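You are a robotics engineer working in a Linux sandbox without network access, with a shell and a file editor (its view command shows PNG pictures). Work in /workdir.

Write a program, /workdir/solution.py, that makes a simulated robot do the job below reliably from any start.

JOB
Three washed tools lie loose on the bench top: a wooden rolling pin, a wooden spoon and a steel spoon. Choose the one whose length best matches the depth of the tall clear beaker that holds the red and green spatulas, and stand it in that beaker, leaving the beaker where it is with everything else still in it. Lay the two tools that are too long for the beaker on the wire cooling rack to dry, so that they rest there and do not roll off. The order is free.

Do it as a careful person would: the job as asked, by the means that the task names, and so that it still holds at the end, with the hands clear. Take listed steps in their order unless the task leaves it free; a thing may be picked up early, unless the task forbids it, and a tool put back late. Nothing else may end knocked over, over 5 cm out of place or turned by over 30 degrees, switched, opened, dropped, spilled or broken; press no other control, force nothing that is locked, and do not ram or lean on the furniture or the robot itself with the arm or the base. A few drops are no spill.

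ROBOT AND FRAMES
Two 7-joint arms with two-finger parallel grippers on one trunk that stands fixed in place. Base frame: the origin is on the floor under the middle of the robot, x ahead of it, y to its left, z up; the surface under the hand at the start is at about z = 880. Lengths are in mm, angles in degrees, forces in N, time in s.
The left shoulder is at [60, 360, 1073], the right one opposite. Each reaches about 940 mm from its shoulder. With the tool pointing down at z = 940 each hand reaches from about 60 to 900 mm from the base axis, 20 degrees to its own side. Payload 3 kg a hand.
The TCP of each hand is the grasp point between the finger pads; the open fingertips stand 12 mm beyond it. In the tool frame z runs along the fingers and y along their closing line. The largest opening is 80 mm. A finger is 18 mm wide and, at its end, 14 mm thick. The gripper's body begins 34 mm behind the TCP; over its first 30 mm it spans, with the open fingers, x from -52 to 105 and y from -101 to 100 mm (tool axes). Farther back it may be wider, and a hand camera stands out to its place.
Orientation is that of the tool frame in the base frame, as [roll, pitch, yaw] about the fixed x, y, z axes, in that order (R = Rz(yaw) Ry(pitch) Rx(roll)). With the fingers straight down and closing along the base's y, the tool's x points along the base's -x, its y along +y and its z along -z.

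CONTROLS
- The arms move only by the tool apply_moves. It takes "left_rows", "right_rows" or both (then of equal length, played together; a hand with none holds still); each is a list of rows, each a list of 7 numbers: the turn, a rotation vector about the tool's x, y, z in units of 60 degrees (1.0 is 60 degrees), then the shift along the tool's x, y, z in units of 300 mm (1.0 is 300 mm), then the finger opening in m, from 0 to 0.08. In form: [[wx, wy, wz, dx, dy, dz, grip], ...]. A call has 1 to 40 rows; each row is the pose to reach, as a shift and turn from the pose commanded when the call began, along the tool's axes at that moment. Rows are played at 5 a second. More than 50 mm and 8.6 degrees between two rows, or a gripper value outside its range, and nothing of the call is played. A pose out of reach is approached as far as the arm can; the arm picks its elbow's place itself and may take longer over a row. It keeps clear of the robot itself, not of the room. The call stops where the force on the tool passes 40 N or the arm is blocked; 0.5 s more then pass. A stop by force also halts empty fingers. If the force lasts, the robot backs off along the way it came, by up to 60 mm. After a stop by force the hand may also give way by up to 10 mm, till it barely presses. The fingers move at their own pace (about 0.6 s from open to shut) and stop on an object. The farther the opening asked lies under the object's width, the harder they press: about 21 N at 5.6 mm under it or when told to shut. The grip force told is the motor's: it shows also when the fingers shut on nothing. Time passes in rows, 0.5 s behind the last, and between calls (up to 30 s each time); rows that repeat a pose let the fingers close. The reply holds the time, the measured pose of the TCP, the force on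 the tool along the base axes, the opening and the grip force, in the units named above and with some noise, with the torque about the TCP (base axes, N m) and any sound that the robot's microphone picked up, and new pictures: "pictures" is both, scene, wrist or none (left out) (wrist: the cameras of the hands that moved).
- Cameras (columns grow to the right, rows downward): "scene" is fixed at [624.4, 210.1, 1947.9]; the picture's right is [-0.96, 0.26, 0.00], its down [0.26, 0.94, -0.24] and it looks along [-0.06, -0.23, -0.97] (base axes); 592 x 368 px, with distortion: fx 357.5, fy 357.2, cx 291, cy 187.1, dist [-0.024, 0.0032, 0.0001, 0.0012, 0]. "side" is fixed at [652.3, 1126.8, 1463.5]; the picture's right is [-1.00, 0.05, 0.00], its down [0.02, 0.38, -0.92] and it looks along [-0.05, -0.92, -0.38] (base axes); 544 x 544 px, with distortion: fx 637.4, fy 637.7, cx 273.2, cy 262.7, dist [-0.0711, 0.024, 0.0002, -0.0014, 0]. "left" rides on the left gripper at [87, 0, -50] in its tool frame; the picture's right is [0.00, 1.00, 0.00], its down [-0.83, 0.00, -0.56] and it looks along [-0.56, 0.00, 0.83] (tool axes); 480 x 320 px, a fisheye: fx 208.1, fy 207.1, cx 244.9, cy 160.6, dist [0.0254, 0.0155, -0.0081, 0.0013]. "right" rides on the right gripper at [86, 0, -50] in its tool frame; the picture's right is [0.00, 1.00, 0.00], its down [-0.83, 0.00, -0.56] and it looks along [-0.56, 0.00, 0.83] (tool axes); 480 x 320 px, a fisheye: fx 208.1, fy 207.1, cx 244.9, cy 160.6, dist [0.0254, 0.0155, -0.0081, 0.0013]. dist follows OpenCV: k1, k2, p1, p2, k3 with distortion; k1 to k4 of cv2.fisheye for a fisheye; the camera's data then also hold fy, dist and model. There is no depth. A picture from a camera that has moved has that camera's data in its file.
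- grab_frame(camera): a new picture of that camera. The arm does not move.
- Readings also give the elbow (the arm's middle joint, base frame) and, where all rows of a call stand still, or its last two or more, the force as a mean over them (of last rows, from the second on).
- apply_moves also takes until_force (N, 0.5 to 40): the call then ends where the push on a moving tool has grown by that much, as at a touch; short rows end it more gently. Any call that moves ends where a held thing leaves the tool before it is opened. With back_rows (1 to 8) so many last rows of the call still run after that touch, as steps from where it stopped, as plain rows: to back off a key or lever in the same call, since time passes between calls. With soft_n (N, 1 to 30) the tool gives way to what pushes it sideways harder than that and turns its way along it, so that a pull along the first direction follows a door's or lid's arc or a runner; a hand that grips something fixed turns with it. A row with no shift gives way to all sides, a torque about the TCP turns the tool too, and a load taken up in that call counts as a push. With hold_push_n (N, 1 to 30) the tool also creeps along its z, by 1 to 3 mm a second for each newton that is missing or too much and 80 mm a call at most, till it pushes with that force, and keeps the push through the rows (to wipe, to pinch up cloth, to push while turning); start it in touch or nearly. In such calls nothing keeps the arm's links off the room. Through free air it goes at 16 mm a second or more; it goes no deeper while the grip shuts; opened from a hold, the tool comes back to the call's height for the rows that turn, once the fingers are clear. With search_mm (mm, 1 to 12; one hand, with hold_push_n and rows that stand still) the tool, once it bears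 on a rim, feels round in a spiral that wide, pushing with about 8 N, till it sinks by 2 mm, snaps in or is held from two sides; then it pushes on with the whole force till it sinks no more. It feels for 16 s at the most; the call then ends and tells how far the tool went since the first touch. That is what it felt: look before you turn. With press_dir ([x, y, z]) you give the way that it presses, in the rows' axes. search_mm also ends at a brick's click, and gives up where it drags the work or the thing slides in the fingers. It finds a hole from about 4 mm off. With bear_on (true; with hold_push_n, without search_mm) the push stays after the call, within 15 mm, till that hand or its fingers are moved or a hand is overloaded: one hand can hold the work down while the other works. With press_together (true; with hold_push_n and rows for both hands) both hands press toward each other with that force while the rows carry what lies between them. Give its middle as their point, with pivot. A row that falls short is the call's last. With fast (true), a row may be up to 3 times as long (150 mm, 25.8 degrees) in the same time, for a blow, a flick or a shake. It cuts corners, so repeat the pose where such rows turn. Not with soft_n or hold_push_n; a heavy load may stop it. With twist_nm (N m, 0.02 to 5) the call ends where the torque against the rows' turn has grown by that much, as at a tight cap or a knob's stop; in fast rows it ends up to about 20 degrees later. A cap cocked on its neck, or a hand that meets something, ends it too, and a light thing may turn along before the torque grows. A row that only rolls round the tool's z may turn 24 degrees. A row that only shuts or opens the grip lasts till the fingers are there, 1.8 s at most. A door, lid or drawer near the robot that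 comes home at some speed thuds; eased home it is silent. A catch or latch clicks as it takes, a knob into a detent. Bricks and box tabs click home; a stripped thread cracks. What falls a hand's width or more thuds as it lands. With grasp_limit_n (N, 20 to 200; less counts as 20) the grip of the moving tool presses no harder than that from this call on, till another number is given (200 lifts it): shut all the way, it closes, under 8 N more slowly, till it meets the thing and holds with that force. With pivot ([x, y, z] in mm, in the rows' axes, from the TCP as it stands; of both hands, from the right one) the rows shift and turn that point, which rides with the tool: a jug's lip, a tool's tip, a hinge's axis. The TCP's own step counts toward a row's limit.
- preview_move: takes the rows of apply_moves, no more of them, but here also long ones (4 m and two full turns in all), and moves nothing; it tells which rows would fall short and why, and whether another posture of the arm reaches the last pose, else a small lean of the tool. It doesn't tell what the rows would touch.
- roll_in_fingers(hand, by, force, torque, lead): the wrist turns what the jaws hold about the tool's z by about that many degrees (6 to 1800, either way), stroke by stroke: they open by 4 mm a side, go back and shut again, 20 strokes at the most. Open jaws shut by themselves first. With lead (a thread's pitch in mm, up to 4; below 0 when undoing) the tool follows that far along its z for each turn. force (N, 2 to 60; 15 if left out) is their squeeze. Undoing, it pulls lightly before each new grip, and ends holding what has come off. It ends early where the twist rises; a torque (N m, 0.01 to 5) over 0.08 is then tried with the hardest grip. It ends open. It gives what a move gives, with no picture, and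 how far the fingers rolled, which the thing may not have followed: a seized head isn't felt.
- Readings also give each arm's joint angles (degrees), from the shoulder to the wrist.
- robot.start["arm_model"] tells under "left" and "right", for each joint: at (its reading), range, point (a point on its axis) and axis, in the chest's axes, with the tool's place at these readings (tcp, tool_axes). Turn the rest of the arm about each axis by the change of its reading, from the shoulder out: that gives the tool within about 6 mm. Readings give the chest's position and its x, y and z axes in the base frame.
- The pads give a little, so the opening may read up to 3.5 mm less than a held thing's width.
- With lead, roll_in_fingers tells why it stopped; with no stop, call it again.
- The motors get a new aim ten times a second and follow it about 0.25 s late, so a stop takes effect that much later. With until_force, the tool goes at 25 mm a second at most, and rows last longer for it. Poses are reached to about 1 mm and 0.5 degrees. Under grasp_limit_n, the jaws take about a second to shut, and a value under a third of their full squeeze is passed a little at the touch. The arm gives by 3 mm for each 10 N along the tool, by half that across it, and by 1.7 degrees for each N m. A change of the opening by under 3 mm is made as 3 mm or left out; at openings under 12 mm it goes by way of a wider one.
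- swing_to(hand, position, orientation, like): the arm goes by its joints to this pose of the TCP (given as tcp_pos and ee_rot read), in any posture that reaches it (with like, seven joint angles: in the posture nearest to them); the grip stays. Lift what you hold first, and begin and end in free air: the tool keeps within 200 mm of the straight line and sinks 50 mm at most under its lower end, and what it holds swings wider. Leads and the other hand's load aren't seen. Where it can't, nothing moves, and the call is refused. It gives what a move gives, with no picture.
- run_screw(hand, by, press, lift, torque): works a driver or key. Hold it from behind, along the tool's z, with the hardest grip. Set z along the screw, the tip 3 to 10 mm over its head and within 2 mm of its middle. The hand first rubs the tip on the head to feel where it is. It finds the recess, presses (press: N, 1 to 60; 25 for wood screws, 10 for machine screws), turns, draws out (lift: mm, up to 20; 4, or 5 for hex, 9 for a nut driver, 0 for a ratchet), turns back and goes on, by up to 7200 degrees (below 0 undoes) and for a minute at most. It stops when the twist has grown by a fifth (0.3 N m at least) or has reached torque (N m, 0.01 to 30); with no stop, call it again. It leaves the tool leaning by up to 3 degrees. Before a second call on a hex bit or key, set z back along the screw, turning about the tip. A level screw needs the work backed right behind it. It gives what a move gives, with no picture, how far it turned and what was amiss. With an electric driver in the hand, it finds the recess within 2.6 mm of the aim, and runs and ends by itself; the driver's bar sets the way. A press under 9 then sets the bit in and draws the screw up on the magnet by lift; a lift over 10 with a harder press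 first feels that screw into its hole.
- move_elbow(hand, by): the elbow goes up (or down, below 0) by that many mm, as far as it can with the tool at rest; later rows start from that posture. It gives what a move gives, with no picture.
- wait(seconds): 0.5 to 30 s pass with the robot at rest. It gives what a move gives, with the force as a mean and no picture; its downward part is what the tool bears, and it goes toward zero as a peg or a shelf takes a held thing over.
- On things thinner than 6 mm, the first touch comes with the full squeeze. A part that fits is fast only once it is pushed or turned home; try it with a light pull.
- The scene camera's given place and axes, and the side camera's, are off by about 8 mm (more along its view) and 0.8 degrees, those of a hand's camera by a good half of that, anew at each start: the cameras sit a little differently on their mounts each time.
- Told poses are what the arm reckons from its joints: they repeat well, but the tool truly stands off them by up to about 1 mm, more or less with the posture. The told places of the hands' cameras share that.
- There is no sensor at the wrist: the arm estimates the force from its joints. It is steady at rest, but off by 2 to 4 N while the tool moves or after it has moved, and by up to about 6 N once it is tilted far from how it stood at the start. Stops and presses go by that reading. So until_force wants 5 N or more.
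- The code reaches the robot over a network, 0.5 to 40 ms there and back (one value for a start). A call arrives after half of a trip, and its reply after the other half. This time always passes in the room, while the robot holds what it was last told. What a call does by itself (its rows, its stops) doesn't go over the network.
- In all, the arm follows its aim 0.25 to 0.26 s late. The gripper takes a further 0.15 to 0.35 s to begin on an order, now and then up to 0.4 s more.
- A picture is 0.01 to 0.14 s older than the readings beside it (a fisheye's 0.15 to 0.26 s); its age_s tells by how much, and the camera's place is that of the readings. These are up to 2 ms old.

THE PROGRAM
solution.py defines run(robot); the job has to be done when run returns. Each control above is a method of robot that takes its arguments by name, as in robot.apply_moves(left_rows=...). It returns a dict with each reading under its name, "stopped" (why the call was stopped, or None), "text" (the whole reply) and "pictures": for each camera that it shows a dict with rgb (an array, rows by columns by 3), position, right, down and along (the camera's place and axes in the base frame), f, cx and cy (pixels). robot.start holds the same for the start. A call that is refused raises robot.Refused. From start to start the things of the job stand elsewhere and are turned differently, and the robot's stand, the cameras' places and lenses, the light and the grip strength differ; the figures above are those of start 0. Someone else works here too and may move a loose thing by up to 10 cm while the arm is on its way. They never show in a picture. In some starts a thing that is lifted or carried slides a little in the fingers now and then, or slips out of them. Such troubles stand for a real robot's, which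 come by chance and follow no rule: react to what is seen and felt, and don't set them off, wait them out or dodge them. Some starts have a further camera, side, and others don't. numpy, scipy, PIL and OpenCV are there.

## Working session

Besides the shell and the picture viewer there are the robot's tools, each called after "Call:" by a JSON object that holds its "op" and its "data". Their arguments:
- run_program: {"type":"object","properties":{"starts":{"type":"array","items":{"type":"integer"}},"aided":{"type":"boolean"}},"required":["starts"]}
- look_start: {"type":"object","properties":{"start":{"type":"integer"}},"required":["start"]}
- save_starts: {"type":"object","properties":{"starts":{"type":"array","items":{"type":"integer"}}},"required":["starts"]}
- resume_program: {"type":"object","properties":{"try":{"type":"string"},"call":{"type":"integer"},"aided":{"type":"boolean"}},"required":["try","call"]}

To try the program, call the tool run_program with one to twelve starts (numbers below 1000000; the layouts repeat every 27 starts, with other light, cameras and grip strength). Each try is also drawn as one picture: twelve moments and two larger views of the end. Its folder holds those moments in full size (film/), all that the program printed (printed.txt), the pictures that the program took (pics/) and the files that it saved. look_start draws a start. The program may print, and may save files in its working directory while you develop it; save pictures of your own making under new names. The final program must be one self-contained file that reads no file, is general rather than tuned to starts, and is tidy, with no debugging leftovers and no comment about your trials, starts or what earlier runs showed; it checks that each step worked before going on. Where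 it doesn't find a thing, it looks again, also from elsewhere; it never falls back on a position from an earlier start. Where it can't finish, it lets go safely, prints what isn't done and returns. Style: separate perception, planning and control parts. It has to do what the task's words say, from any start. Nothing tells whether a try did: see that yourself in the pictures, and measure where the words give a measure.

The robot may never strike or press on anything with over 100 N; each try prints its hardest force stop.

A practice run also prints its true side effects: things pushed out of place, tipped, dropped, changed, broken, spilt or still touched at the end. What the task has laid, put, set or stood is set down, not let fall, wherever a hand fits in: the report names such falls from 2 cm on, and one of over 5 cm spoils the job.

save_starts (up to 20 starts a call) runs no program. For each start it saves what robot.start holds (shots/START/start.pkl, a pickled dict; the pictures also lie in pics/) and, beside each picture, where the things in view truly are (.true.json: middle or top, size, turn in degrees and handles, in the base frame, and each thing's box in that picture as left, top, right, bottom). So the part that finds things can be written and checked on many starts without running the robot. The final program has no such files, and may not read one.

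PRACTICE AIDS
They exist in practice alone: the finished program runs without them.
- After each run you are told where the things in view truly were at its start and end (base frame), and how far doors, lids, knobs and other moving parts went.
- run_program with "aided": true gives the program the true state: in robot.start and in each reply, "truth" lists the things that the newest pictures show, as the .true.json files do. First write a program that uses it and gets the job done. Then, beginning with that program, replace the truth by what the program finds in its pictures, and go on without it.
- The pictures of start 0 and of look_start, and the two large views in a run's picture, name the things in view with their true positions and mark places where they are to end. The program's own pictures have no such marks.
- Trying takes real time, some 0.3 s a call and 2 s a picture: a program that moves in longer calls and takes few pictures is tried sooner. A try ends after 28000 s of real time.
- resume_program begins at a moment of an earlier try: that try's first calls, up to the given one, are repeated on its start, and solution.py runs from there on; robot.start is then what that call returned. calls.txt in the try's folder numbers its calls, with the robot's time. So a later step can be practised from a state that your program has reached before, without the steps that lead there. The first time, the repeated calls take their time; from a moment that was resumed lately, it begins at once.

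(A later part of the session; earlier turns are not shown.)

```bash
cd /workdir && cat src/c_plan.py
```

```text
# --------------------------------------------------------------------------------------------
# Planning
# --------------------------------------------------------------------------------------------

SAFE_GAP = 7.0
HANDOVER_GRIP = 19.0
HANDOVER_TILT = 52.0
BEAKER_TILT = 57.0
GIVING_POSTURE = [12.0, 12.0, 0.0, 124.0, 95.0, 76.0, -135.0]  # elbow up, away from the oven


def tool_for(beaker):
    """The tool whose length best matches the beaker's depth."""
    return min(TOOLS, key=lambda tool: abs(tool.length - beaker.depth))


def lies_safely(tool, place, rack):
    """Whether the tool lies on the rack, well away from the edges that it could roll off."""
    half, margin = (130.0, 55.0) if tool is ROLLING_PIN else (tool.length / 2, 25.0)
    ends = rack.local([place.point(-half), place.point(half)])[:, :2]
    limits = np.array(RACK_SIZE) / 2
    return bool((np.abs(ends) < limits - 12.0).all()
                and (np.abs(ends.mean(axis=0)) < limits - margin).all())


def rest_poses(scene):
    """Poses of the left hand above the trays, from which it overlooks its side of the bench."""
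    return [Pose(np.array([560.0, scene.left_edge + aside, 1270.0]), 0.0, 10.0)
            for aside in (210.0, 330.0, 110.0)]


def parking_pose(scene):
    """The right hand waits high over its own side of the bench."""
    return Pose(np.array([450.0, scene.left_edge - 380.0, 1220.0]), 0.0, -10.0)


def survey_poses(scene):
    """Poses of the right hand that overlook the open bench: two for all of it, then closer ones."""
    return [Pose(np.array([x, scene.left_edge - aside, z]), 0.0, tilt)
            for x, aside, z, tilt in ((335, 290, 1260, -4), (680, 290, 1230, 2),
                                      (520, 300, 1170, -8), (340, 440, 1180, -6),
                                      (330, 140, 1170, -6), (680, 440, 1160, -4),
                                      (660, 130, 1160, -4))]


def finger_points(pose, opening):
    half = opening / 2
    points = [(x, side * y, z) for side in (-1, 1) for x in (-9, 0, 9)
              for y, z in ((half, FINGERTIP), (half + 14, FINGERTIP), (half + 26, -20))]
    return np.array(points) @ pose.axes.T + pose.at


def body_points(pose):
    """Points on the underside of the gripper's body and of its camera."""
    body = [(x, y, -34) for x in (-32, 0, 32) for y in np.linspace(-101, 101, 11)]
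    camera = [(x, y, -38) for x in (-52, 55, 80, 105) for y in (-30, 0, 30)]
    return np.array(body + camera) @ pose.axes.T + pose.at


def hand_points(pose, opening):
    return np.concatenate([finger_points(pose, opening), body_points(pose)])


def clearance(points, blocks):
    return min((block.distance(points).min() for block in blocks), default=math.inf)


def strain(pose):
    """How far the right wrist is outside the ring round its shoulder in which it moves freely."""
    reach = level_distance(pose.backed(240.0).at, RIGHT_SHOULDER)
    return max(335.0 - reach, reach - 770.0, 0.0)


def wrist_turns(yaw, period, at):
    """The right hand's headings along yaw at this place, the most relaxed for its wrist first."""
    relaxed = bearing(at - RIGHT_SHOULDER) + 45.0
    first = relaxed + wrap(yaw - relaxed, period)
    return [first, first - math.copysign(period, first - relaxed)]


def cheapest_first(options):
    return [option for _, option in sorted(options, key=lambda pair: pair[0])]


@dataclass(frozen=True, eq=False)
class Grasp:
    """The right hand's pose on a tool that lies at a place, and the room that the hand has."""
    tool: Tool
    place: Place
    pose: Pose
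    opening: float
    room: float

    @property
    def offset(self):
        return self.place.local(self.pose.at)

    @property
    def reversed(self):
        """Whether the tool's bowl is on the camera's side of the fingers."""
        return abs(wrap(self.place.yaw - self.pose.az)) > 90.0

    @property
    def level_tilt(self):
        """The hand's tilt at which the tool is level."""
        return self.pose.tilt + (self.place.pitch if self.reversed else -self.place.pitch)

    @property
    def release_opening(self):
        return min(self.opening, self.tool.grip_widths[1] + 8.0)

    def following(self, place):
        """The same grasp on the tool after a small shift across it."""
        place = replace(place, at=at_height(place.point(place.local(self.place.at)[0]),
                                            self.place.at[2]), pitch=self.place.pitch)
        pose = replace(self.pose, at=place.world(self.offset),
                       az=self.pose.az + wrap(place.yaw - self.place.yaw))
        return replace(self, place=place, pose=pose)

    def handle_end(self, pose):
        """Where the end of the tool's handle is, with the hand at a pose."""
        end = self.place.point(-self.tool.length / 2, up=self.tool.profile[0][2])
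        return pose.at + pose.axes @ self.pose.axes.T @ (end - self.pose.at)

    def laying(self, at, az, roll):
        """The hand's pose that lays the tool level with its middle at a point."""
        return Pose(Place(at, az + 180.0 * self.reversed).world(self.offset), az, self.level_tilt,
                    roll)

    def underside(self, pose):
        """Points under the level tool, with the hand at a pose."""
        return Place(pose.at, pose.az + 180.0 * self.reversed).world(self.tool.underside
                                                                     - self.offset)


def grasps(tool, scene, for_handover=False, rise=0.0):
    """The right hand's ways to take a tool, the best first.

    The fingers reach as deep as what lies under them allows, less rise. For a handover they hold
    the spoon's neck, with its bowl on the camera's side.
    """
    place = scene.tools[tool]
    blocks = scene.obstacles(but=tool) + scene.bearers
    blocks = [block for block in blocks if block.distance(at_height(place.at, 0.0)) < 300.0]
    own = tool.blocks(place)
    places = tool.grip_places[:2] if for_handover else tool.grip_places
    turns = wrist_turns(place.yaw + 180.0, 360.0 if for_handover else 180.0, place.at)
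    tilts = (0.0,) if tool is ROLLING_PIN else (0.0, -10.0, -20.0, 10.0)
    rolls = (0.0, 8.0, -8.0, 15.0, -15.0) if tool.wooden else (0.0,)
    if tool is ROLLING_PIN:
        rolls += (22.0, -22.0)
    options = []
    for (i, along), (j, az), tilt, roll, narrowing in itertools.product(
            enumerate(places), enumerate(turns), tilts, rolls, (0.0, 11.0)):
        opening = tool.opening - narrowing
        pitch = place.pitch * math.cos(math.radians(az - place.yaw))
        spot = place.point(along, up=tool.section(along)[1] + rise)
        pose = Pose(spot, az, tilt + pitch, roll).backed(-1.0)
        fingers = finger_points(pose, opening)
        floor = ground(fingers, scene.bearers, 3.0)
        short = max((floor + 1.5 - fingers[:, 2]).max() / -pose.axes[2, 2], 0.0)
        if short > 13.0:
            continue
        pose = pose.backed(short)
        if clearance(body_points(pose), own) < 3.0:
            continue
        points = hand_points(pose, opening)
        room = min(clearance(points, [block for block in blocks if block.top > floor.max()]),
                   body_points(pose)[:, 2].min() - floor.max())
        cost = (i + j + abs(roll) / 5 + abs(tilt) / 6 + narrowing / 6 + short / 2
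                + strain(pose) / 4 + 5 * max(0.0, SAFE_GAP - room))
        options.append((cost, Grasp(tool, place, pose, opening, room)))
    return cheapest_first(options)


def varied(options):
    """The grasps without those that are much like a better one."""
    kinds = {}
    for grasp in options:
        pose = grasp.pose
        kinds.setdefault((round(pose.az), round(pose.tilt / 10), round(pose.roll / 15)), grasp)
    return list(kinds.values())


def is_cramped(tool, scene, for_handover):
    """Whether the hand has little room at the tool, so that another had better go first."""
    options = grasps(tool, scene, for_handover)
    return not options or options[0].room < SAFE_GAP


def inspection_poses(grasp):
    """Poses above a grasp from which the hand's camera has the whole tool before it."""
    pose, spare = grasp.pose, grasp.tool.length / 2 - 150.0
    above = pose.at + (150.0 if grasp.tool.wooden else 120.0) * UP
    return [Pose(above - back * heading(pose.az), pose.az, tilt)
            for back, tilt in ((max(spare - 20.0, 0.0), -12.0), (max(spare + 40.0, 0.0), 0.0))]


def hover_pose(grasp):
    """The last pose before the fingers go down; the camera still sees where the tool's body ends."""
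    back = 50.0 if grasp.tool is ROLLING_PIN else 0.0
    pose = grasp.pose.backed(grasp.tool.top + 24.0)
    return replace(pose, at=pose.at - back * heading(pose.az), tilt=pose.tilt - back / 8)


def layings(grasp, spots, scene):
    """The right hand's poses that lay its tool on spots, given as (cost, middle, yaw, period)."""
    blocks = scene.obstacles(but=grasp.tool)
    rolls = (0.0, 7.0, -7.0, 14.0, -14.0, 20.0, -20.0) if grasp.tool.wooden else (0.0,)
    options = []
    for cost, middle, yaw, period in spots:
        for k, az in enumerate(wrist_turns(yaw, period, middle)):
            gap = clearance(grasp.underside(grasp.laying(middle, az, 0.0)) * (1, 1, 0), blocks)
            for roll in rolls if gap > 6.0 else ():
                pose = grasp.laying(middle, az, roll)
                points = hand_points(pose, grasp.release_opening)
                depth = middle[2] - points[:, 2].min()
                room = clearance(points, blocks)
                if room > 3.0 and depth < 1.0:
                    options.append((cost + abs(az - grasp.pose.az) / 90 + k / 2 + strain(pose) / 6
                                    + abs(roll - grasp.pose.roll) / 14 + abs(roll) / 14
                                    + max(0.0, 14.0 - room) + max(0.0, 25.0 - gap) / 2, pose))
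    return cheapest_first(options)


def rack_layings(grasp, scene):
    """The pin goes down the rack's middle, far from its edges, and the spoon beside it."""
    rack = scene.rack
    near = math.copysign(1.0, heading(rack.yaw + 90) @ (RIGHT_SHOULDER - rack.at))
    if grasp.tool is ROLLING_PIN:
        lanes, shifts = (-12, 5, -30, 22, -48, 40), (0, -20, 20, -40, 40)
    else:
        lanes, shifts = (78, 90, 62, -78, -90, -62, 30, -30), (0, -22, 22)
    spots = [(2 * i + j, rack.point(shift, near * lane, RACK_HEIGHT), rack.yaw, 180.0)
             for (i, lane), (j, shift) in itertools.product(enumerate(lanes), enumerate(shifts))]
    return layings(grasp, spots, scene)


def free_spots(scene, but):
    """Points of the open bench, each with the room round it, the roomiest first."""
    spots = np.array([(x, scene.left_edge - aside, 0.0)
                      for x in range(360, 641, 40) for aside in range(120, 441, 40)])
    blocks = scene.obstacles(but) + scene.bearers
    gaps = np.min([block.distance(spots) for block in blocks], axis=0)
    return [(at_height(spots[k], BENCH_Z), gaps[k]) for k in np.argsort(-gaps)]


def bench_layings(grasp, scene):
    """Poses that lay a spoon on the open bench, so that it can be taken for a handover next."""
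    return layings(grasp, [(k / 2, spot, bearing(spot - RIGHT_SHOULDER) + 45.0 + turn
                            + 180.0 * (not grasp.reversed), 360.0)
                           for k, (spot, _) in enumerate(free_spots(scene, grasp.tool)[:3])
                           for turn in (0.0, 45.0, -45.0, 80.0, -80.0)], scene)


def left_layings(tool, scene):
    """Poses in which the left hand has the tool that hangs from it nearly level on the bench."""
    return [Pose(spot + (tool.length / 2 - HANDOVER_GRIP) * heading(az) + 16.0 * UP, az,
                 HANDOVER_TILT - 86.0)
            for spot, _ in free_spots(scene, tool)[:12] for az in (-45.0, -90.0, 0.0)]


def carry_routes(grasp, start, goal, scene):
    """Ways for a level tool from the start to just above the goal, the best first.

    They keep the tool close over whatever is under it, so that it cannot fall far, and turn it
    where its ends stay over the bench.
    """
    blocks = scene.obstacles(but=grasp.tool) + scene.bearers
    known = np.concatenate([grasp.underside(start), grasp.underside(goal),
                            scene.bearers[0].corners])[:, :2]
    low = np.minimum(known.min(axis=0), (220.0, scene.left_edge - 520.0)) - 10.0
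    far = known[:, 0].max() + 10.0
    start = replace(start, tilt=grasp.level_tilt)
    vias = [start.at] + [np.array([x, scene.left_edge - aside, start.at[2]])
                         for x in (440.0, 530.0, 620.0) for aside in (220.0, 310.0, 400.0)]
    options = []
    for via, on_the_spot in itertools.product(vias, (False, True)):
        corners = [start, replace(start, at=via)] + [replace(goal, at=via)] * on_the_spot + [goal]
        legs = [[a] + a.steps_to(b, 15.0, 5.0) for a, b in zip(corners, corners[1:])]
        route, cost = [], 0.0
        for leg in legs:
            points = np.array([np.concatenate([grasp.underside(pose), body_points(pose)])
                               for pose in leg])
            floor = ground(points, blocks, 22.0)
            lifts = (floor + np.where(floor > BENCH_Z, 14.0, 5.0) - points[..., 2]).max(axis=1)
            heights = lifts + [pose.at[2] for pose in leg]
            route += staircase(leg, heights)
            outside = np.maximum((low - points[..., :2]).max(axis=(1, 2)),
                                 points[..., 0].max(axis=1) - far).clip(0.0)
            drops = (heights - grasp.offset[2] - BENCH_Z) / 20
            cost += (1.0 + drops ** 2 + outside + [strain(pose) / 20 for pose in leg])[1:].sum()
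        options.append((cost, distinct(route)))
    return cheapest_first(options)


def staircase(poses, heights):
    """The corners of a way along poses that is level or upright, and never under their heights."""
    corners, level = [], -math.inf
    for a, b, need in zip(poses, poses[1:], np.maximum(heights[:-1], heights[1:])):
        if level - 12.0 < need <= level + 2.0:
            corners.pop()
        else:
            level = need
            corners.append(a.raised_to(level))
        corners.append(b.raised_to(level))
    return corners


def distinct(poses):
    kept = poses[:1]
    for pose in poses[1:]:
        if len(kept[-1].steps_to(pose, 2.0, 1.0)) > 1:
            kept.append(pose)
    return kept


def giving_pose(grasp, scene):
    """The right hand holds the spoon upright over the bench, its handle up."""
    at = np.array([580.0, scene.left_edge - 190.0, BENCH_Z + 200.0])
    return Pose(at, 90.0, 90.0 + grasp.level_tilt)


def taking_pose(top):
    """The left hand's fingers lie on the flat sides of a handle that ends at top."""
    return Pose(top - HANDOVER_GRIP * UP, 0.0, HANDOVER_TILT)


def beaker_views(beaker):
    """Poses of the left hand that show the rim and both spatulas: two high and two low ones."""
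    return [Pose(beaker.rim - back * heading(beaker.az + turn) + up * UP, beaker.az + turn, tilt)
            for turn, back, up, tilt in ((-32, 170, 150, 45), (0, 140, 165, 42),
                                         (0, 125, 50, 55), (-25, 120, 45, 57))]


def beaker_path(beaker, hang, facing=-1, roll=0.0, aside=0.0):
    """Poses of the left hand that lower a spoon, whose tip is hang below the TCP, into the beaker.

    The spoon goes down beside the middle, where the scraper stands, with its back to that. The
    hand stays on the robot's side, so that its body passes the spatulas' handles and the rim.
    """
    def pose(back, beside, z, tilt):
        at = beaker.rim - back * heading(beaker.az) + facing * beside * heading(beaker.az + 90)
        return Pose(at_height(at, z), beaker.az, BEAKER_TILT + tilt, roll)

    rim_z = beaker.rim[2]
    return (pose(44.0, 10.0 + aside, rim_z + hang + 28.0, 6.0),
            pose(36.0, 10.0 + aside, rim_z + hang - 42.0, 3.0),
            pose(25.0, 7.0 + aside / 2, rim_z + 58.0, 0.0),
            pose(23.0, 3.5, max(beaker.floor_z + hang + 1.0, rim_z + 4.0), 0.0))


def righting_roll(upright, beaker, hang):
    """The left hand's roll that gives a hanging spoon's tip its usual place beside the handle."""
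    aside = (upright.tip - upright.top) @ heading(beaker.az + 90)
    return float(np.clip(math.degrees((12.0 * upright.facing - aside) / hang), -6.0, 6.0))
```

```bash
cd /workdir && cat src/d_control.py
```

```text
# --------------------------------------------------------------------------------------------
# Control
# --------------------------------------------------------------------------------------------


class Arm:
    """Moves one hand along poses; readings holds the robot's latest reply for both hands."""

    ROWS_PER_CALL, PREVIEW_ROWS = 20, 40

    def __init__(self, robot, side, readings):
        self.robot, self.side, self.readings = robot, side, readings
        self.opening, self.posture = 80.0, None
        turn = Rotation.from_matrix(self.axes @ np.diag([-1.0, 1.0, -1.0]))
        az, roll, pitch = turn.as_euler("ZXY", degrees=True)
        self.pose = Pose(self.at, az, -pitch, roll)

    @property
    def at(self):
        return np.array(self.readings[self.side + "_tcp_pos"], dtype=float)

    @property
    def axes(self):
        angles = self.readings[self.side + "_ee_rot"]
        return Rotation.from_euler("xyz", angles, degrees=True).as_matrix()

    @property
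    def width(self):
        return float(self.readings[self.side + "_width"])

    @property
    def joints(self):
        return list(self.readings[self.side + "_joint angles"])

    @property
    def holding(self):
        return self.opening == 0 and self.width >= 1.0

    def check_hold(self):
        if not self.holding:
            raise Setback(f"it slipped out of the {self.side} hand")

    def _steps(self, waypoints, step, turn):
        return [pose for a, b in zip((self.pose, *waypoints), waypoints)
                for pose in a.steps_to(b, step, turn)]

    def _rows(self, poses):
        at, axes = self.at, self.axes
        rows = []
        for pose in poses:
            turn = Rotation.from_matrix(axes.T @ pose.axes).as_rotvec(degrees=True)
            shift = axes.T @ (pose.at - at)
            rows.append([float(v) for v in (*turn / 60, *shift / 300, self.opening / 1000)])
        return {self.side + "_rows": rows}

    def _miss(self, pose):
        turn = Rotation.from_matrix(self.axes.T @ pose.axes).magnitude()
        return np.linalg.norm(pose.at - self.at) + 150.0 * turn

    def can_reach(self, *waypoints):
        steps = self._steps(waypoints, 250.0, 45.0)
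        try:
            reply = self.robot.preview_move(**self._rows(steps[-self.PREVIEW_ROWS:]))
        except self.robot.Refused:
            return False
        return "every row is in reach" in reply["text"]

    def try_move(self, *waypoints, step=40.0, turn=7.5, **stops):
        """Follows the waypoints and returns why it stopped short, or None."""
        steps = self._steps(waypoints, step, turn)
        steps.append(steps[-1])
        while steps:
            part, steps = steps[:self.ROWS_PER_CALL], steps[self.ROWS_PER_CALL:]
            self.readings.update(self.robot.apply_moves(**self._rows(part), **stops))
            self.pose = replace(min([self.pose] + part, key=self._miss), at=self.at)
            if self.readings["stopped"] or self._miss(part[-1]) > 15.0:
                return self.readings["stopped"] or f"the {self.side} hand fell short"
        self.pose = waypoints[-1]
        return None

    def move(self, *waypoints, **options):
        stopped = self.try_move(*waypoints, **options)
        if stopped:
            raise Setback(stopped)

    def feel(self, *waypoints, step=3.0, force=7.0):
        """Moves gently and returns whether the hand, or what it holds, touched something.

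        The force reading jumps when the arm reverses, so a light touch needs a run-up the same way.
        """
        stopped = self.try_move(*waypoints, step=step, until_force=force)
        if stopped and "force" not in stopped:
            raise Setback(stopped)
        return bool(stopped)

    def swing(self, pose, joints):
        """Goes through free air to a pose, in the posture that is nearest to these joint angles."""
        angles = Rotation.from_matrix(pose.axes).as_euler("xyz", degrees=True)
        self.readings.update(self.robot.swing_to(hand=self.side, position=pose.at.tolist(),
                                                 orientation=angles.tolist(), like=joints))
        self.pose = replace(pose, at=self.at)
        if self.readings["stopped"]:
            raise Setback(self.readings["stopped"])

    def keep_posture(self):
        """Undoes what the joints have strayed since the hand first stood in this pose."""
        self.posture = self.posture or self.joints
        if np.abs(np.subtract(self.posture, self.joints)).max() > 12.0:
            with contextlib.suppress(self.robot.Refused):
                self.swing(self.pose, self.posture)

    def grip(self, opening):
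        """Sets the opening and waits for the fingers."""
        self.opening = opening
        rows = [[0.0] * 6 + [opening / 1000]] * 4
        self.readings.update(self.robot.apply_moves(**{self.side + "_rows": rows}))


class Job:
    """Does the task tool by tool, and looks at the bench again after every step."""

    ROUNDS = 30
    RISES = (0.0, 9.0, 0.0, -9.0)

    def __init__(self, robot):
        self.troubles = (Setback, robot.Refused)
        self.scene = Scene()
        self.eyes = Eyes(robot, self.scene)
        readings = dict(robot.start)
        self.left, self.right = Arm(robot, "left", readings), Arm(robot, "right", readings)
        self.laid = set()
        self.beaker_before = []
        self.short = self.grasp = None
        self.standing = self.maybe_standing = False
        self.attempts, self.empty_grips = Counter(), Counter()
        self.vain_searches = 0

    def run(self):
        for _ in range(self.ROUNDS):
            try:
                self.look_round()
                if not self.waiting():
                    return
                self.work_on(self.next_tool())
            except self.troubles as trouble:
                print(f"Setback: {trouble}")
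            self.clear_hands()
            if self.vain_searches > 2:
                return

    def waiting(self):
        """The tools that are not known to be in their places."""
        return [tool for tool in TOOLS
                if not (self.standing if tool is self.short else self.is_on_rack(tool))]

    def is_on_rack(self, tool):
        place = self.scene.tools.get(tool)
        return (place is not None and (tool in self.laid or self.eyes.is_clear(tool))
                and lies_safely(tool, place, self.scene.rack))

    def next_tool(self):
        seen = [tool for tool in self.waiting() if tool in self.scene.tools]
        if not seen:
            raise self.unseen("a tool")
        return min(seen, key=lambda tool: self.attempts[tool] // 3
                   + is_cramped(tool, self.scene, tool is self.short))

    def unseen(self, thing):
        """The setback of a search that found nothing; a few of those end the job."""
        self.vain_searches += 1
        self.eyes.doubted.clear()
        return Setback(f"{thing} is nowhere in view")

    def work_on(self, tool):
        self.attempts[tool] += 1
        if tool is not self.short:
            self.shift(tool, rack_layings)
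        elif self.reachable_grasp(tool, None):
            self.stand_in_beaker(tool)
        else:
            self.shift(tool, bench_layings)

    # Looking

    def look_from(self, arm, pose):
        arm.move(pose)
        return self.eyes.look(arm)

    def look_round(self):
        if not self.scene.trays:
            self.eyes.trays([self.look_from(self.left, pose)
                             for pose in rest_poses(self.scene)[:2]])
        if not self.short:
            self.find_beaker()
            self.short = tool_for(self.scene.beaker)
        if self.maybe_standing:
            self.look_into_beaker()
        self.survey()

    def survey(self):
        """Looks over the bench, from more places while the rack or a tool is not seen clearly."""
        wanted = [tool for tool in TOOLS if not (tool is self.short and self.standing)]
        self.scene.tools.clear()
        self.right.opening = 80.0
        views = [self.look_from(self.left, rest_poses(self.scene)[0])]
        for k, pose in enumerate(survey_poses(self.scene)):
            if self.right.try_move(pose) is None and k == 0:
                self.right.keep_posture()
            views.append(self.eyes.look(self.right))
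            if k > 0 and self.eyes.rack(views) and self.eyes.tools(views, wanted):
                return
        if not self.scene.rack:
            raise self.unseen("the rack")
        self.eyes.tools(views, wanted)

    def sight_beaker(self):
        """Finds the beaker from afar and measures it from above; returns those pictures."""
        guesses = []
        for pose in rest_poses(self.scene):
            guesses.append(self.eyes.spot_beaker(self.look_from(self.left, pose)))
            if guesses[-1].score >= self.eyes.CLEAR_BEAKER:
                break
        for guess in sorted(guesses, key=lambda guess: -guess.score):
            views = [self.look_from(self.left, pose) for pose in beaker_views(guess)[:2]]
            if self.eyes.measure_beaker(views, guess):
                return views
        raise self.unseen("the beaker")

    def find_beaker(self):
        views = self.sight_beaker()
        poses = beaker_views(self.scene.beaker)
        self.beaker_before = [(pose, self.look_from(self.left, pose)) for pose in poses[2:]]
        self.left.move(poses[1])
        self.eyes.measure_beaker(views + [view for _, view in self.beaker_before], self.scene.beaker)

    def look_into_beaker(self):
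        """Compares the beaker with how it looked at first, to tell whether the tool is in it."""
        arm, above = self.left, beaker_views(self.scene.beaker)[1]
        arm.opening = 80.0
        arm.move(above)
        self.standing = any(self.eyes.newcomer(before, self.look_from(arm, pose))
                            for pose, before in self.beaker_before)
        self.maybe_standing = False
        arm.move(above)

    # Taking and laying with the right hand

    def reachable_grasp(self, tool, layings_of):
        """The best grasp from which one of the layings is in reach; without any, for a handover."""
        rise = self.RISES[self.empty_grips[tool] % len(self.RISES)]
        options = [grasp for grasp in grasps(tool, self.scene, not layings_of, rise)
                   if grasp.room > 0.0]
        for grasp in varied(options)[:12]:
            there = (inspection_poses(grasp)[0], grasp.pose)
            if self.right.can_reach(*there):
                goals = (layings_of(grasp, self.scene)[:10] if layings_of
                         else [giving_pose(grasp, self.scene)])
                if any(self.right.can_reach(*there, goal) for goal in goals):
                    return grasp
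        return None

    def aim(self, tool, layings_of):
        """Brings the open fingers over a tool, following it if it moves; returns the grasp."""
        arm, moved = self.right, math.inf
        for attempt in range(6):
            grasp = self.reachable_grasp(tool, layings_of)
            if grasp is None:
                raise Setback(f"no grasp on the {tool.name} is in reach")
            arm.opening = grasp.opening
            if moved > 20.0 or abs(grasp.pose.az - arm.pose.az) > 60.0:
                moved = self.inspect(grasp)
                continue
            arm.move(hover_pose(grasp), step=30.0)
            moved = self.eyes.track(tool, self.eyes.look(arm))
            if moved < 4.0 + attempt:
                return grasp.following(self.scene.tools[tool])
            arm.move(arm.pose.backed(70.0))
            moved = math.inf
        raise Setback(f"the {tool.name} does not keep still")

    def inspect(self, grasp):
        """Looks at a tool from close by and returns how far it is from where it seemed to be."""
        for pose in inspection_poses(grasp):
            self.right.try_move(pose)
            view = self.eyes.look(self.right)
            moved = self.eyes.track(grasp.tool, view)
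            if moved < math.inf:
                self.eyes.neighbours(grasp.tool, view)
                return moved
        self.eyes.doubt(grasp.tool)
        raise Setback(f"the {grasp.tool.name} is not where it seemed to be")

    def pick(self, tool, layings_of):
        arm, grasp = self.right, self.aim(tool, layings_of)
        arm.move(grasp.pose.backed(tool.top + 16.0), step=20.0)
        if arm.feel(grasp.pose.backed(6.0), step=5.0, force=10.0):
            self.empty_grips[tool] += 1
            raise Setback(f"the fingers met something over the {tool.name}")
        arm.feel(grasp.pose, step=1.5)
        arm.grip(0.0)
        if not tool.grip_widths[0] <= arm.width <= tool.grip_widths[1]:
            self.empty_grips[tool] += 1
            arm.grip(grasp.opening)
            raise Setback(f"the fingers did not shut on the {tool.name}")
        self.grasp = replace(grasp, pose=arm.pose)
        return self.grasp

    def carry(self, grasp, goals):
        """Takes the held tool to just above the first goal that is in reach, and returns that."""
        arm = self.right
        for goal in goals[:25]:
            if not arm.can_reach(goal):
                continue
            for route in carry_routes(grasp, arm.pose, goal, self.scene)[:6]:
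                if arm.can_reach(*route, goal):
                    for pose in route:
                        arm.move(pose, step=12.0 if grasp.tool is ROLLING_PIN else 18.0, turn=5.0)
                        arm.check_hold()
                    return goal
        raise Setback(f"no place for the {grasp.tool.name} is in reach")

    def set_down(self, arm, z, opening):
        """Lowers a hand till what it holds is borne, at about this height, and lets go."""
        if not (arm.feel(arm.pose.raised_to(z + 5.0), force=14.0)
                or arm.feel(arm.pose.raised_to(z - 14.0), step=2.0)):
            raise Setback("nothing bore the tool where it was to lie")
        arm.move(arm.pose.moved(0.7 * UP))
        arm.grip(opening)

    def shift(self, tool, layings_of):
        """Takes a tool and lays it in the best of the layings."""
        grasp = self.pick(tool, layings_of)
        goal = self.carry(grasp, layings_of(grasp, self.scene))
        self.set_down(self.right, goal.at[2], grasp.release_opening)
        self.laid.add(tool)

    # Standing a tool in the beaker

    def stand_in_beaker(self, tool):
        self.hand_over(self.pick(tool, None))
        self.maybe_standing = True
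        if not self.eyes.beaker_in_place(self.look_from(self.left,
                                                        beaker_views(self.scene.beaker)[1])):
            self.sight_beaker()
        self.lower_into_beaker(tool)

    def hand_over(self, grasp):
        """Turns the tool upright and passes it to the left hand, which takes its handle's end."""
        left, right = self.left, self.right
        giver = giving_pose(grasp, self.scene)
        right.move(right.pose.raised_to(BENCH_Z + 90.0), step=15.0)
        right.move(Pose(at_height(giver.at, BENCH_Z + 180.0), giver.az), step=30.0)
        right.swing(giver, GIVING_POSTURE)
        right.move(giver)
        taker = taking_pose(grasp.handle_end(giver))
        left.opening = 44.0
        left.move(taker.backed(130.0).moved(30.0 * UP))
        for _ in range(3):
            view = self.look_from(left, taker.backed(55.0))
            right.check_hold()
            upright = self.eyes.upright(view, grasp.tool, Pose(right.at, 0.0), grasp.offset[0], True)
            taker = taking_pose(upright.top) if upright else taker
            left.move(taker.backed(35.0), taker, step=10.0)
            left.grip(0.0)
            if left.holding and left.width < 7.0:
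                break
            left.grip(44.0)
        else:
            raise Setback("the left hand did not get hold of the handle")
        right.grip(30.0)
        right.move(giver.backed(40.0), step=10.0)
        right.move(giver.backed(110.0).moved(60.0 * UP))
        left.check_hold()

    def lower_into_beaker(self, tool):
        """Feels the hanging tool down to the beaker's floor, past what stands there, and lets go."""
        arm, beaker, hang = self.left, self.scene.beaker, tool.length - HANDOVER_GRIP
        above = beaker_path(beaker, hang)[0]
        arm.move(arm.pose.raised_to(above.at[2]), above, step=20.0)
        for aside in (0.0, 7.0, 14.0, -4.0):
            arm.check_hold()
            frame = replace(arm.pose, tilt=arm.pose.tilt - HANDOVER_TILT)
            upright = self.eyes.upright(self.eyes.look(arm), tool, frame,
                                        HANDOVER_GRIP - tool.length / 2, False)
            lean = (upright.facing, righting_roll(upright, beaker, hang)) if upright else ()
            first, *way = beaker_path(beaker, hang, *lean, aside=aside)
            arm.move(first, first.moved(-12.0 * UP), step=6.0)
            arm.feel(*way, step=4.0)
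            if arm.at[2] < way[-1].at[2] + 15.0:
                arm.check_hold()
                arm.grip(14.0)
                return
            arm.move(*[pose for pose in way[::-1] if pose.at[2] > arm.at[2]], above, step=10.0)
        raise Setback(f"the {tool.name} does not go down in the beaker")

    # Letting go

    def clear_hands(self):
        """Sets down whatever a hand still holds, and takes both hands out of the way."""
        left, right = self.left, self.right
        steps = [self.withdraw_left, self.put_back, self.withdraw_right]
        if left.holding and right.holding:
            left.grip(44.0)
        elif left.holding:
            steps = [self.withdraw_right, self.lay_from_left, self.withdraw_left]
        for step in steps:
            try:
                step()
            except self.troubles as trouble:
                print(f"Setback: {trouble}")

    def withdraw_left(self):
        arm, rest = self.left, rest_poses(self.scene)[0]
        if np.linalg.norm(arm.at - rest.at) > 20.0:
            arm.move(arm.pose.backed(60.0).moved(10.0 * UP), step=10.0)
            arm.opening = arm.opening if arm.holding else 80.0
            arm.move(arm.pose.raised_to(max(arm.at[2], BENCH_Z + 300.0)), rest)

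    def withdraw_right(self):
        arm = self.right
        if arm.at[2] < BENCH_Z + 150.0:
            arm.move(arm.pose.backed(70.0), step=10.0)
            arm.move(arm.pose.raised_to(BENCH_Z + 200.0))
        arm.move(parking_pose(self.scene))

    def put_back(self):
        """Lays what the right hand holds where it was taken or, failing that, where it is."""
        arm, grasp = self.right, self.grasp
        if not arm.holding:
            return
        with contextlib.suppress(Setback):
            arm.move(replace(arm.pose, tilt=grasp.level_tilt))
            self.carry(grasp, [grasp.pose])
        self.set_down(arm, grasp.pose.at[2], grasp.release_opening)

    def lay_from_left(self):
        """Lays the tool that hangs from the left hand on the open bench."""
        arm = self.left
        arm.move(arm.pose.raised_to(max(arm.at[2], BENCH_Z + 370.0)), step=15.0)
        for pose in left_layings(self.short, self.scene):
            if arm.can_reach(pose.raised_to(arm.at[2]), pose):
                arm.move(pose.raised_to(arm.at[2]), pose.moved(40.0 * UP), step=25.0)
                self.set_down(arm, pose.at[2], 30.0)
                return


def run(robot):
    job = Job(robot)
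    job.run()
    for tool in job.waiting():
        print(f"Not done: the {tool.name} is not known to be in its place.")
```

```bash
cd /workdir && cat src/b3_beaker.py dev/lib.py dev/log.py dev/rep.py dev/build.sh dev/tr.sh dev/pics.py; cat /tmp/t5.py; ls runs | tail -30
```

```text
def beaker_guess(views, low, high, blocks):
    """Searches a patch for a ring of light with a red and a green handle rising from it."""
    rim_z, radius = BENCH_Z + BEAKER_HEIGHT, BEAKER_RADIUS
    top = TopView(views, low, high, rim_z - RIM_BAND / 2, 3.0)
    above = [TopView(views, low, high, rim_z + rise, top.step) for rise in (15, 35, 55, 70)]
    red, green = (np.mean([layer.merged(colour) for layer in above], axis=0)
                  for colour in ("red", "green"))
    glints = top.merged("glints")

    def beside(image, angle, distance):
        shift = -distance * heading(angle)[:2] / top.step
        return np.roll(image, shift.round().astype(int), axis=(0, 1))

    angles = np.arange(0.0, 360.0, 7.5)
    ring = np.mean([beside(glints, angle, radius) - 0.7 * beside(glints, angle, radius + 10)
                    for angle in angles], axis=0).clip(0.0) * top.free_of(blocks, 30.0)
    red, green = (cv2.dilate(colour, np.ones((3, 3))) for colour in (red, green))
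    rates = np.array([ring * beside(red, angle + 90, radius) * beside(green, angle - 90, radius)
                      for angle in angles]) ** (1 / 3)
    turn, row, column = np.unravel_index(np.argmax(rates), rates.shape)
    rim, az = at_height(top.points[row, column], rim_z), wrap(angles[turn], 180.0)
    tips = tuple(rim + radius * heading(angles[turn] + side) + 80.0 * UP for side in (90, -90))
    return Beaker(rim, radius, az, tips, rates.max())


def fit_rim(views, guess, free):
    """The middle and radius of the rim; its height and radius may vary by free."""
    circle = np.array([heading(angle) for angle in range(0, 360, 5)])

    def score(trials):
        points = trials[:, None, :3] + trials[:, None, 3:] * circle - RIM_BAND / 2 * UP
        return np.mean([view.sample(view.glints, points).mean(axis=1) for view in views], axis=0)

    fit, rate = best_fit(score, (*guess.rim, guess.radius), (10.0, 10.0, free, free / 4), 400)
    return fit[:3], fit[3], rate


def fit_handle(views, colour, rim, radius, tip):
    """The tip of a spatula's handle that leans on the rim, and how well it was seen."""
    shares = np.linspace(0.15, 1.25, 23)[:, None]
    signs = np.where(shares[:, 0] < 1.0, 1.0, -1.0)

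    def ends(trials):
        angles = np.radians(trials[:, :1] + trials[:, 1:2] * (0.0, 1.0))
        reach = radius - 6.0 + trials[:, 2:3] * (0.0, 1.0)
        return rim + np.stack([reach * np.cos(angles), reach * np.sin(angles),
                               trials[:, 3:4] * (0.0, 1.0)], axis=-1)

    def score(trials):
        line = ends(trials)
        points = line[:, :1] + shares * (line[:, 1:] - line[:, :1])
        return np.mean([view.sample(getattr(view, colour), points) @ signs for view in views],
                       axis=0) / (signs > 0).sum()

    fit, rate = best_fit(score, (bearing(tip - rim), 0.0, 10.0, 80.0), (25.0, 8.0, 10.0, 20.0))
    return ends(fit[None])[0, 1], rate


def fit_beaker(views, guess, free):
    rim, radius, rate = fit_rim(views, guess, free)
    (red, red_rate), (green, green_rate) = (
        fit_handle(views, colour, rim, radius, tip)
        for colour, tip in zip(("red", "green"), guess.handle_tips))
    az = wrap(bearing(red - green) - 90.0, 180.0)
    return Beaker(rim, radius, az, (red, green), min(rate, red_rate, green_rate))


def fit_upright(view, tool, frame, along, end_shown):
    """A spoon that hangs bowl down from some fingers, seen edge-on.

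    The frame stands at the fingers, with its z down the spoon and its y across the picture;
    along is where they are thought to hold it. With end_shown the handle rises free above them.
    """
    end = -tool.length / 2
    places = np.arange(end - 15.0, 0.0, 2.0) if end_shown else np.arange(along + 16.0, 28.0, 2.0)
    weights = np.where(places < end, -1.0, 1.0) / (places >= end).sum()
    _, across, down = frame.axes.T

    def line(trials, places, facing):
        slide, aside, slope = trials.T[..., None]
        arch = tool.section(places)[1] - tool.section(along)[1]
        return (frame.at + (aside + facing * arch + slope * (places - along))[..., None] * across
                + (places - along + slide)[..., None] * down)

    fits = []
    for facing in (-1, 1):
        spread = (16.0, 9.0, 0.2) if end_shown else (0.0, 2.0, 0.2)
        fit, rate = best_fit(lambda t: view.sample(view.dark_lines, line(t, places, facing))
                             @ weights, np.zeros(3), spread, 1200)
        fits.append(Upright(*line(fit[None], np.array([end, -end]), facing)[0], facing, rate))
    return best_of(fits)


def newcomer_rate(before, after, beaker):
    """How clearly a new upright line shows in the beaker's upper part, in like pictures."""
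    across = heading(bearing(beaker.rim - after.position) + 90)
    ends = np.array(list(itertools.product(np.arange(-50.0, 51.0, 1.5), repeat=2)))
    shares = np.linspace(0.0, 1.0, 20)
    aside = ends[:, :1] + shares * (ends[:, 1:] - ends[:, :1])
    points = beaker.rim + aside[..., None] * across + (55.0 * shares - 45.0)[:, None] * UP
    known = cv2.dilate(before.dark_lines, np.ones((3, 3)))
    fresh = after.sample(after.dark_lines, points) - before.sample(known, points)
    return float(fresh.mean(axis=1).max())
import glob as _g,sys as _s,pickle,time
_s.path.insert(0,'/workdir/dev')
for _f in sorted(_g.glob('/workdir/src/[abc]*.py')): exec(compile(open(_f).read(),_f,'exec'))
from data import load_run,pic
from mont import montage
def start_view(st,side):
    R=Rotation.from_euler('xyz',st[side+'_ee_rot'],degrees=True).as_matrix()
    return View(st['pictures'][side],(np.array(st[side+'_tcp_pos']),R,st[side+'_width']))
def raw_view(e): return View(pic(e),(e['at'],e['axes'],e['width']) if e['at'] is not None else None)
NAMES={'rolling pin':ROLLING_PIN,'wooden spoon':WOODEN_SPOON,'spoon':STEEL_SPOON}
KEY={v:k for k,v in NAMES.items()}
def true_place(t): return Place(np.array([*t.get('centre',t.get('top'))[:2],t.get('foot_top_z',[880])[0]]),t['yaw'])
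def perr(p,t,period=360):
    l=true_place(t).local(p.at); return np.round([l[0],l[1],wrap(p.yaw-t['yaw'],period)],1)
_M={}
def mounts(L):
    d=L[0]['run']
    if d not in _M:
        _M[d]={}
        for side in('left','right'):
            E=[e for e in L if e['cam']==side and e['width']>79][:2]
            _M[d][side]=mount_error(raw_view(E[0]))
    return _M[d]
def view(e,L):
    v=raw_view(e)
    if e['at'] is not None: v.position=v.position+e['axes']@(e['mount'] if 'mount' in e else mounts(L)[e['cam']])
    return v
def surveys(L):
    I=[i for i,e in enumerate(L) if e['tag']=='survey' and e['cam']=='scene']
    return [L[i-3:i+1] for i in I]
def draw_top(top,places):
    im=np.dstack([sum(w*v.read(v.rgb,p)[...,c] for v,p,w in zip(top.views,top.pixels,top.weights))/(sum(top.weights)+1e-9) for c in(2,1,0)]).astype(np.uint8).copy()
    for P,col in places:
        cv2.polylines(im,[((np.array(P)[:,:2]-top.low)/top.step)[:,::-1].round().astype(np.int32)],True,col,1)
    return im
def box(p,l,w): return [p.point(a*l/2,b*w/2) for a,b in((1,1),(-1,1),(-1,-1),(1,-1))]
def outl(t,p): return [p.point(a,h) for a,h,_ in t.profile]+[p.point(a,-h) for a,h,_ in t.profile[::-1]]
RUNS=sorted(_g.glob('/workdir/runs/008*')+_g.glob('/workdir/runs/009_start[125]')+_g.glob('/workdir/runs/010*'))
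def new_surveys(L):
    out=[]
    for e in L:
        if e['tag']!='survey': continue
        if e['cam']=='left': out.append([])
        out[-1].append(e)
    return out
def true_scene(T,V=None):
    sc=Scene(); t=T['large baking tray']; p=Place(np.array([*t['centre'][:2],880.]),t['yaw'])
    p=Place(p.point(0,230),p.yaw); sc.trays=[Block(p,654,911,906),Block(p,654-80,911-80,955)]
    sc.rack=Place(np.array([*T['rack']['top'][:2],880.0]),T['rack']['yaw']); return sc


import pickle, sys, time as _time
LOG=[]; TRUTH={}; TRACE=open('trace.txt','w')
_KEY={ROLLING_PIN:'rolling pin',WOODEN_SPOON:'wooden spoon',STEEL_SPOON:'spoon'}
_T=[0.0]
def _say(*a): print(_T[0],*a,file=TRACE,flush=True)
def _caller(skip):
    f=sys._getframe(2)
    while f.f_code.co_name in skip or f.f_code.co_name.startswith('<'): f=f.f_back
    return f
def _r(v,n=0): return np.round(v,n).astype(int if n==0 else float).tolist()
def _err(name,p,period=360):
    t=TRUTH.get(name)
    if not t: return ''
    c=t.get('centre',t.get('top')); l=Place(np.array([*c[:2],880.]),t['yaw']).local(p.at)
    return 'err %s'%_r([l[0],l[1],wrap(p.yaw-t['yaw'],period)],1)
def _pl(p): return '%s yaw %.0f p %.0f s %.2f'%(_r(p.at),p.yaw,p.pitch,p.score)
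_tm=Arm.try_move
def _try_move(s,*w,**k):
    r=_tm(s,*w,**k); d=s.readings; p=w[-1]; _T[0]=d['time_s']; f=_caller(('move','feel','look_from'))
    _say('M',f.f_code.co_name,s.side[0],_r(p.at),round(p.az),round(p.tilt),round(p.roll),'e',_r(s.at-p.at),'q',_r(s.joints),'F',_r(d[s.side+'_ft_force']),'w',s.width,r or '')
    if r and 'as much as was asked' not in r: r='%s %s %s'%(d['time_s'],f.f_code.co_name,r.split('; the comm')[0].split('): ')[-1][:60])
    return r
Arm.try_move=_try_move
_sw=Arm.swing
def _swing(s,p,j):
    _sw(s,p,j); _T[0]=s.readings['time_s']; _say('S',s.side[0],_r(s.at),_r(s.joints),'w',s.width)
Arm.swing=_swing
_gr=Arm.grip
def _grip(s,o):
    _gr(s,o); _T[0]=s.readings['time_s']; _say('G',s.side[0],o,'w',s.width)
Arm.grip=_grip
_cr=Arm.can_reach
def _can(s,*w):
    r=_cr(s,*w)
    if not r: _say('X',_caller(()).f_code.co_name,s.side[0],_r(w[-1].at),round(w[-1].az),round(w[-1].tilt),round(w[-1].roll))
    return r
Arm.can_reach=_can
class _Rob:
    def __init__(s,r): s._r=r
    def __getattr__(s,n): return getattr(s._r,n)
    def grab_frame(s,**k):
        r=s._r.grab_frame(**k); s.last=r
        for t in r.get('truth') or []: TRUTH[t['name']]=t
        return r
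_lk=Eyes.look
def _look(s,arm):
    v=_lk(s,arm); r=s.robot.last; f=_caller(('look_from',))
    LOG.append(dict(cam=arm.side,tag=f.f_code.co_name,line=f.f_lineno,pic={k:x for k,x in r['pictures'][arm.side].items() if k!='rgb'},T=dict(TRUTH),seen={t['name'] for t in r.get('truth') or []},at=arm.at,axes=arm.axes,width=arm.width,t=_T[0],pose=(arm.pose.at,arm.pose.az,arm.pose.tilt,arm.pose.roll),mount=s.mounts[arm.side]))
    pickle.dump(LOG,open('log.pkl','wb')); _say('L',len(LOG)-1,arm.side[0],f.f_code.co_name)
    return v
Eyes.look=_look
def _wrap(name,show):
    old=getattr(Eyes,name)
    def new(s,*a):
        t=_time.process_time(); r=old(s,*a); _say('E',name,show(s,r,*a),'cpu %.1f'%(_time.process_time()-t)); return r
    setattr(Eyes,name,new)
def _bk(s):
    b=s.scene.beaker
    if not b: return ''
    t=TRUTH.get('tool beaker')
    return '%s r %.1f az %.1f s %.2f %s'%(_r(b.rim,1),b.radius,b.az,b.score,'err %s'%_r(b.rim[:2]-t['centre'][:2],1) if t else '')
_wrap('trays',lambda s,r,*a:'edge %.0f'%s.scene.left_edge)
_wrap('rack',lambda s,r,*a:'%s %s'%(r,s.scene.rack and _pl(s.scene.rack)+' '+_err('rack',s.scene.rack,180)))
_wrap('tools',lambda s,r,*a:'%s '%r+' | '.join('%s %s %s'%(t.name[:3],_pl(p),_err(_KEY[t],p,t.period)) for t,p in s.scene.tools.items()))
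_wrap('track',lambda s,r,t,v:'%s moved %.1f %s %s'%(t.name[:3],r,_pl(s.scene.tools[t]),_err(_KEY[t],s.scene.tools[t],t.period)))
_wrap('spot_beaker',lambda s,r,*a:'%s az %.0f s %.2f'%(_r(r.rim),r.az,r.score))
for _n in('measure_beaker','beaker_in_place'): _wrap(_n,lambda s,r,*a:'%s %s'%(r,_bk(s)))
_wrap('upright',lambda s,r,v,t,f,*a:r and 'top %s tip %s facing %d s %.2f'%(_r(r.top-f.at,1),_r(r.tip-f.at,1),r.facing,r.score))
_wrap('newcomer',lambda s,r,b,a:'%s %.2f'%(r,newcomer_rate(b,a,s.scene.beaker)))
_run=run
def run(robot):
    _run(_Rob(robot)); print('time',_T[0])
import sys,glob,pickle,re,numpy as np
for d in sorted(glob.glob('/workdir/runs/%s_*'%sys.argv[1]),key=lambda d:int(d.split('start')[1])):
    T=open(d+'/trace.txt').read().splitlines(); out=[]
    for l in T:
        w=l.split()
        if w[1]=='M' and w[2]=='set_down' and 'asked' in l:
            e=re.search(r' e \[.*?(-?\d+)\]',l).group(1); out.append('dn%s'%e)
        if w[1]=='M' and w[2] in('lower_into_beaker','pick') and 'asked' in l: out.append(w[2][:3]+re.search(r' e \[.*?(-?\d+)\]',l).group(1))
        if w[1]=='E' and w[2]=='newcomer': out.append('new'+w[4])
        if w[1]=='E' and w[2]=='upright': out.append('up'+(w[-3] if w[3]!='None' else 'None'))
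        if w[1]=='E' and w[2]=='spot_beaker': out.append('spot'+w[-3])
        if w[1]=='E' and w[2]=='measure_beaker': out.append('bk'+l.split(' az ')[-1].split(' cpu')[0].replace(' s ','/').replace(' err ','').replace(' ',''))
        if w[1]=='E' and w[2]=='tools' and w[3]=='False': out.append('T?')
        if w[1]=='E' and w[2]=='rack' and w[3]=='False': out.append('R?')
        if w[1]=='E' and w[2]=='rack_moved' and w[3]=='True': out.append('RACKMOVED')
        if w[1]=='E' and w[2]=='track' and float(w[5])>=5: out.append('%s~%s'%(w[3],w[5]))
        if w[1]=='G' and w[3]=='0.0': out.append('G%s%s'%(w[2],w[5]))
    print(d.split('start')[1],' '.join(out),'X%d'%sum(l.split()[1]=='X' for l in T))
cd /workdir; cat src/a_head.py src/b1_view.py src/b2_bench.py src/b3_beaker.py src/b4_eyes.py src/c_plan.py src/d_control.py > solution.py
if [ "$1" = log ]; then cat dev/log.py >> solution.py; fi
python3 -c "import ast;ast.parse(open('solution.py').read())"; python3 -m pyflakes solution.py 2>/dev/null | head
# usage: tr.sh run t0 t1 [width]
awk -v a=$2 -v b=$3 '$1>=a && $1<=b' /workdir/runs/$1/trace.txt | sed 's/, /,/g; s/stopped in row//; s/the force on the tool changed by as much.*/TOUCH/; s/ cpu.*//' | { if [ -z "$Q" ]; then sed 's/ q \[[^]]*\]//'; else cat; fi; } | cut -c1-${4:-200}
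import sys; sys.path.insert(0,'/workdir/dev')
from data import *; from mont import montage
ims=[];lab=[]
for a in sys.argv[3:]:
    r,idx=a.split(':'); L=load_run('/workdir/runs/'+r)
    for i in idx.split(','):
        e=L[int(i)]; im=cv2.imread(e['file']); ims.append(cv2.resize(im,None,fx=float(sys.argv[2]),fy=float(sys.argv[2]),interpolation=cv2.INTER_CUBIC)); lab.append('%s %s %s t%s'%(r[-7:],i,e['tag'],e['t']))
cv2.imwrite('/tmp/m.png',montage(ims,int(sys.argv[1]),lab))
exec(open('/workdir/dev/lib.py').read())
def fresh(now,old):
    k=np.ones((3,3)); a=blur(now.light,0.6); b=blur(old.light,0.6)
    a=a-blur(np.clip(a-b,-0.1,0.1),25) 
    d=np.maximum(a-cv2.dilate(b,k),cv2.erode(b,k)-a)
    return blur(ramp(d,0.02,0.10),0.8)
ims=[]
for r,i,j in (('015_start9',0,1),('014_start5',1,2)):
    L=load_run('/workdir/runs/'+r); S=new_surveys(L)
    for k in (0,1,2):
        a,b=view(S[i][k],L),view(S[j][k],L)
        ims.append((b.rgb[...,::-1].astype(np.uint8),(255*fresh(b,a)).astype(np.uint8)))
cv2.imwrite('/tmp/m.png',montage([x[0] for x in ims[:3]]+[x[1] for x in ims[:3]]+[x[0] for x in ims[3:]]+[x[1] for x in ims[3:]],3))
009_start2
009_start5
009_start9
010_start1
010_start14
010_start19
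010_start2
010_start20
010_start26
010_start3
010_start9
011_start9
012_start0
013_start0
014_start1
014_start2
014_start3
014_start4
014_start5
014_start6
014_start7
014_start8
015_start10
015_start11
015_start12
015_start2
015_start20
015_start4
015_start6
015_start9
```

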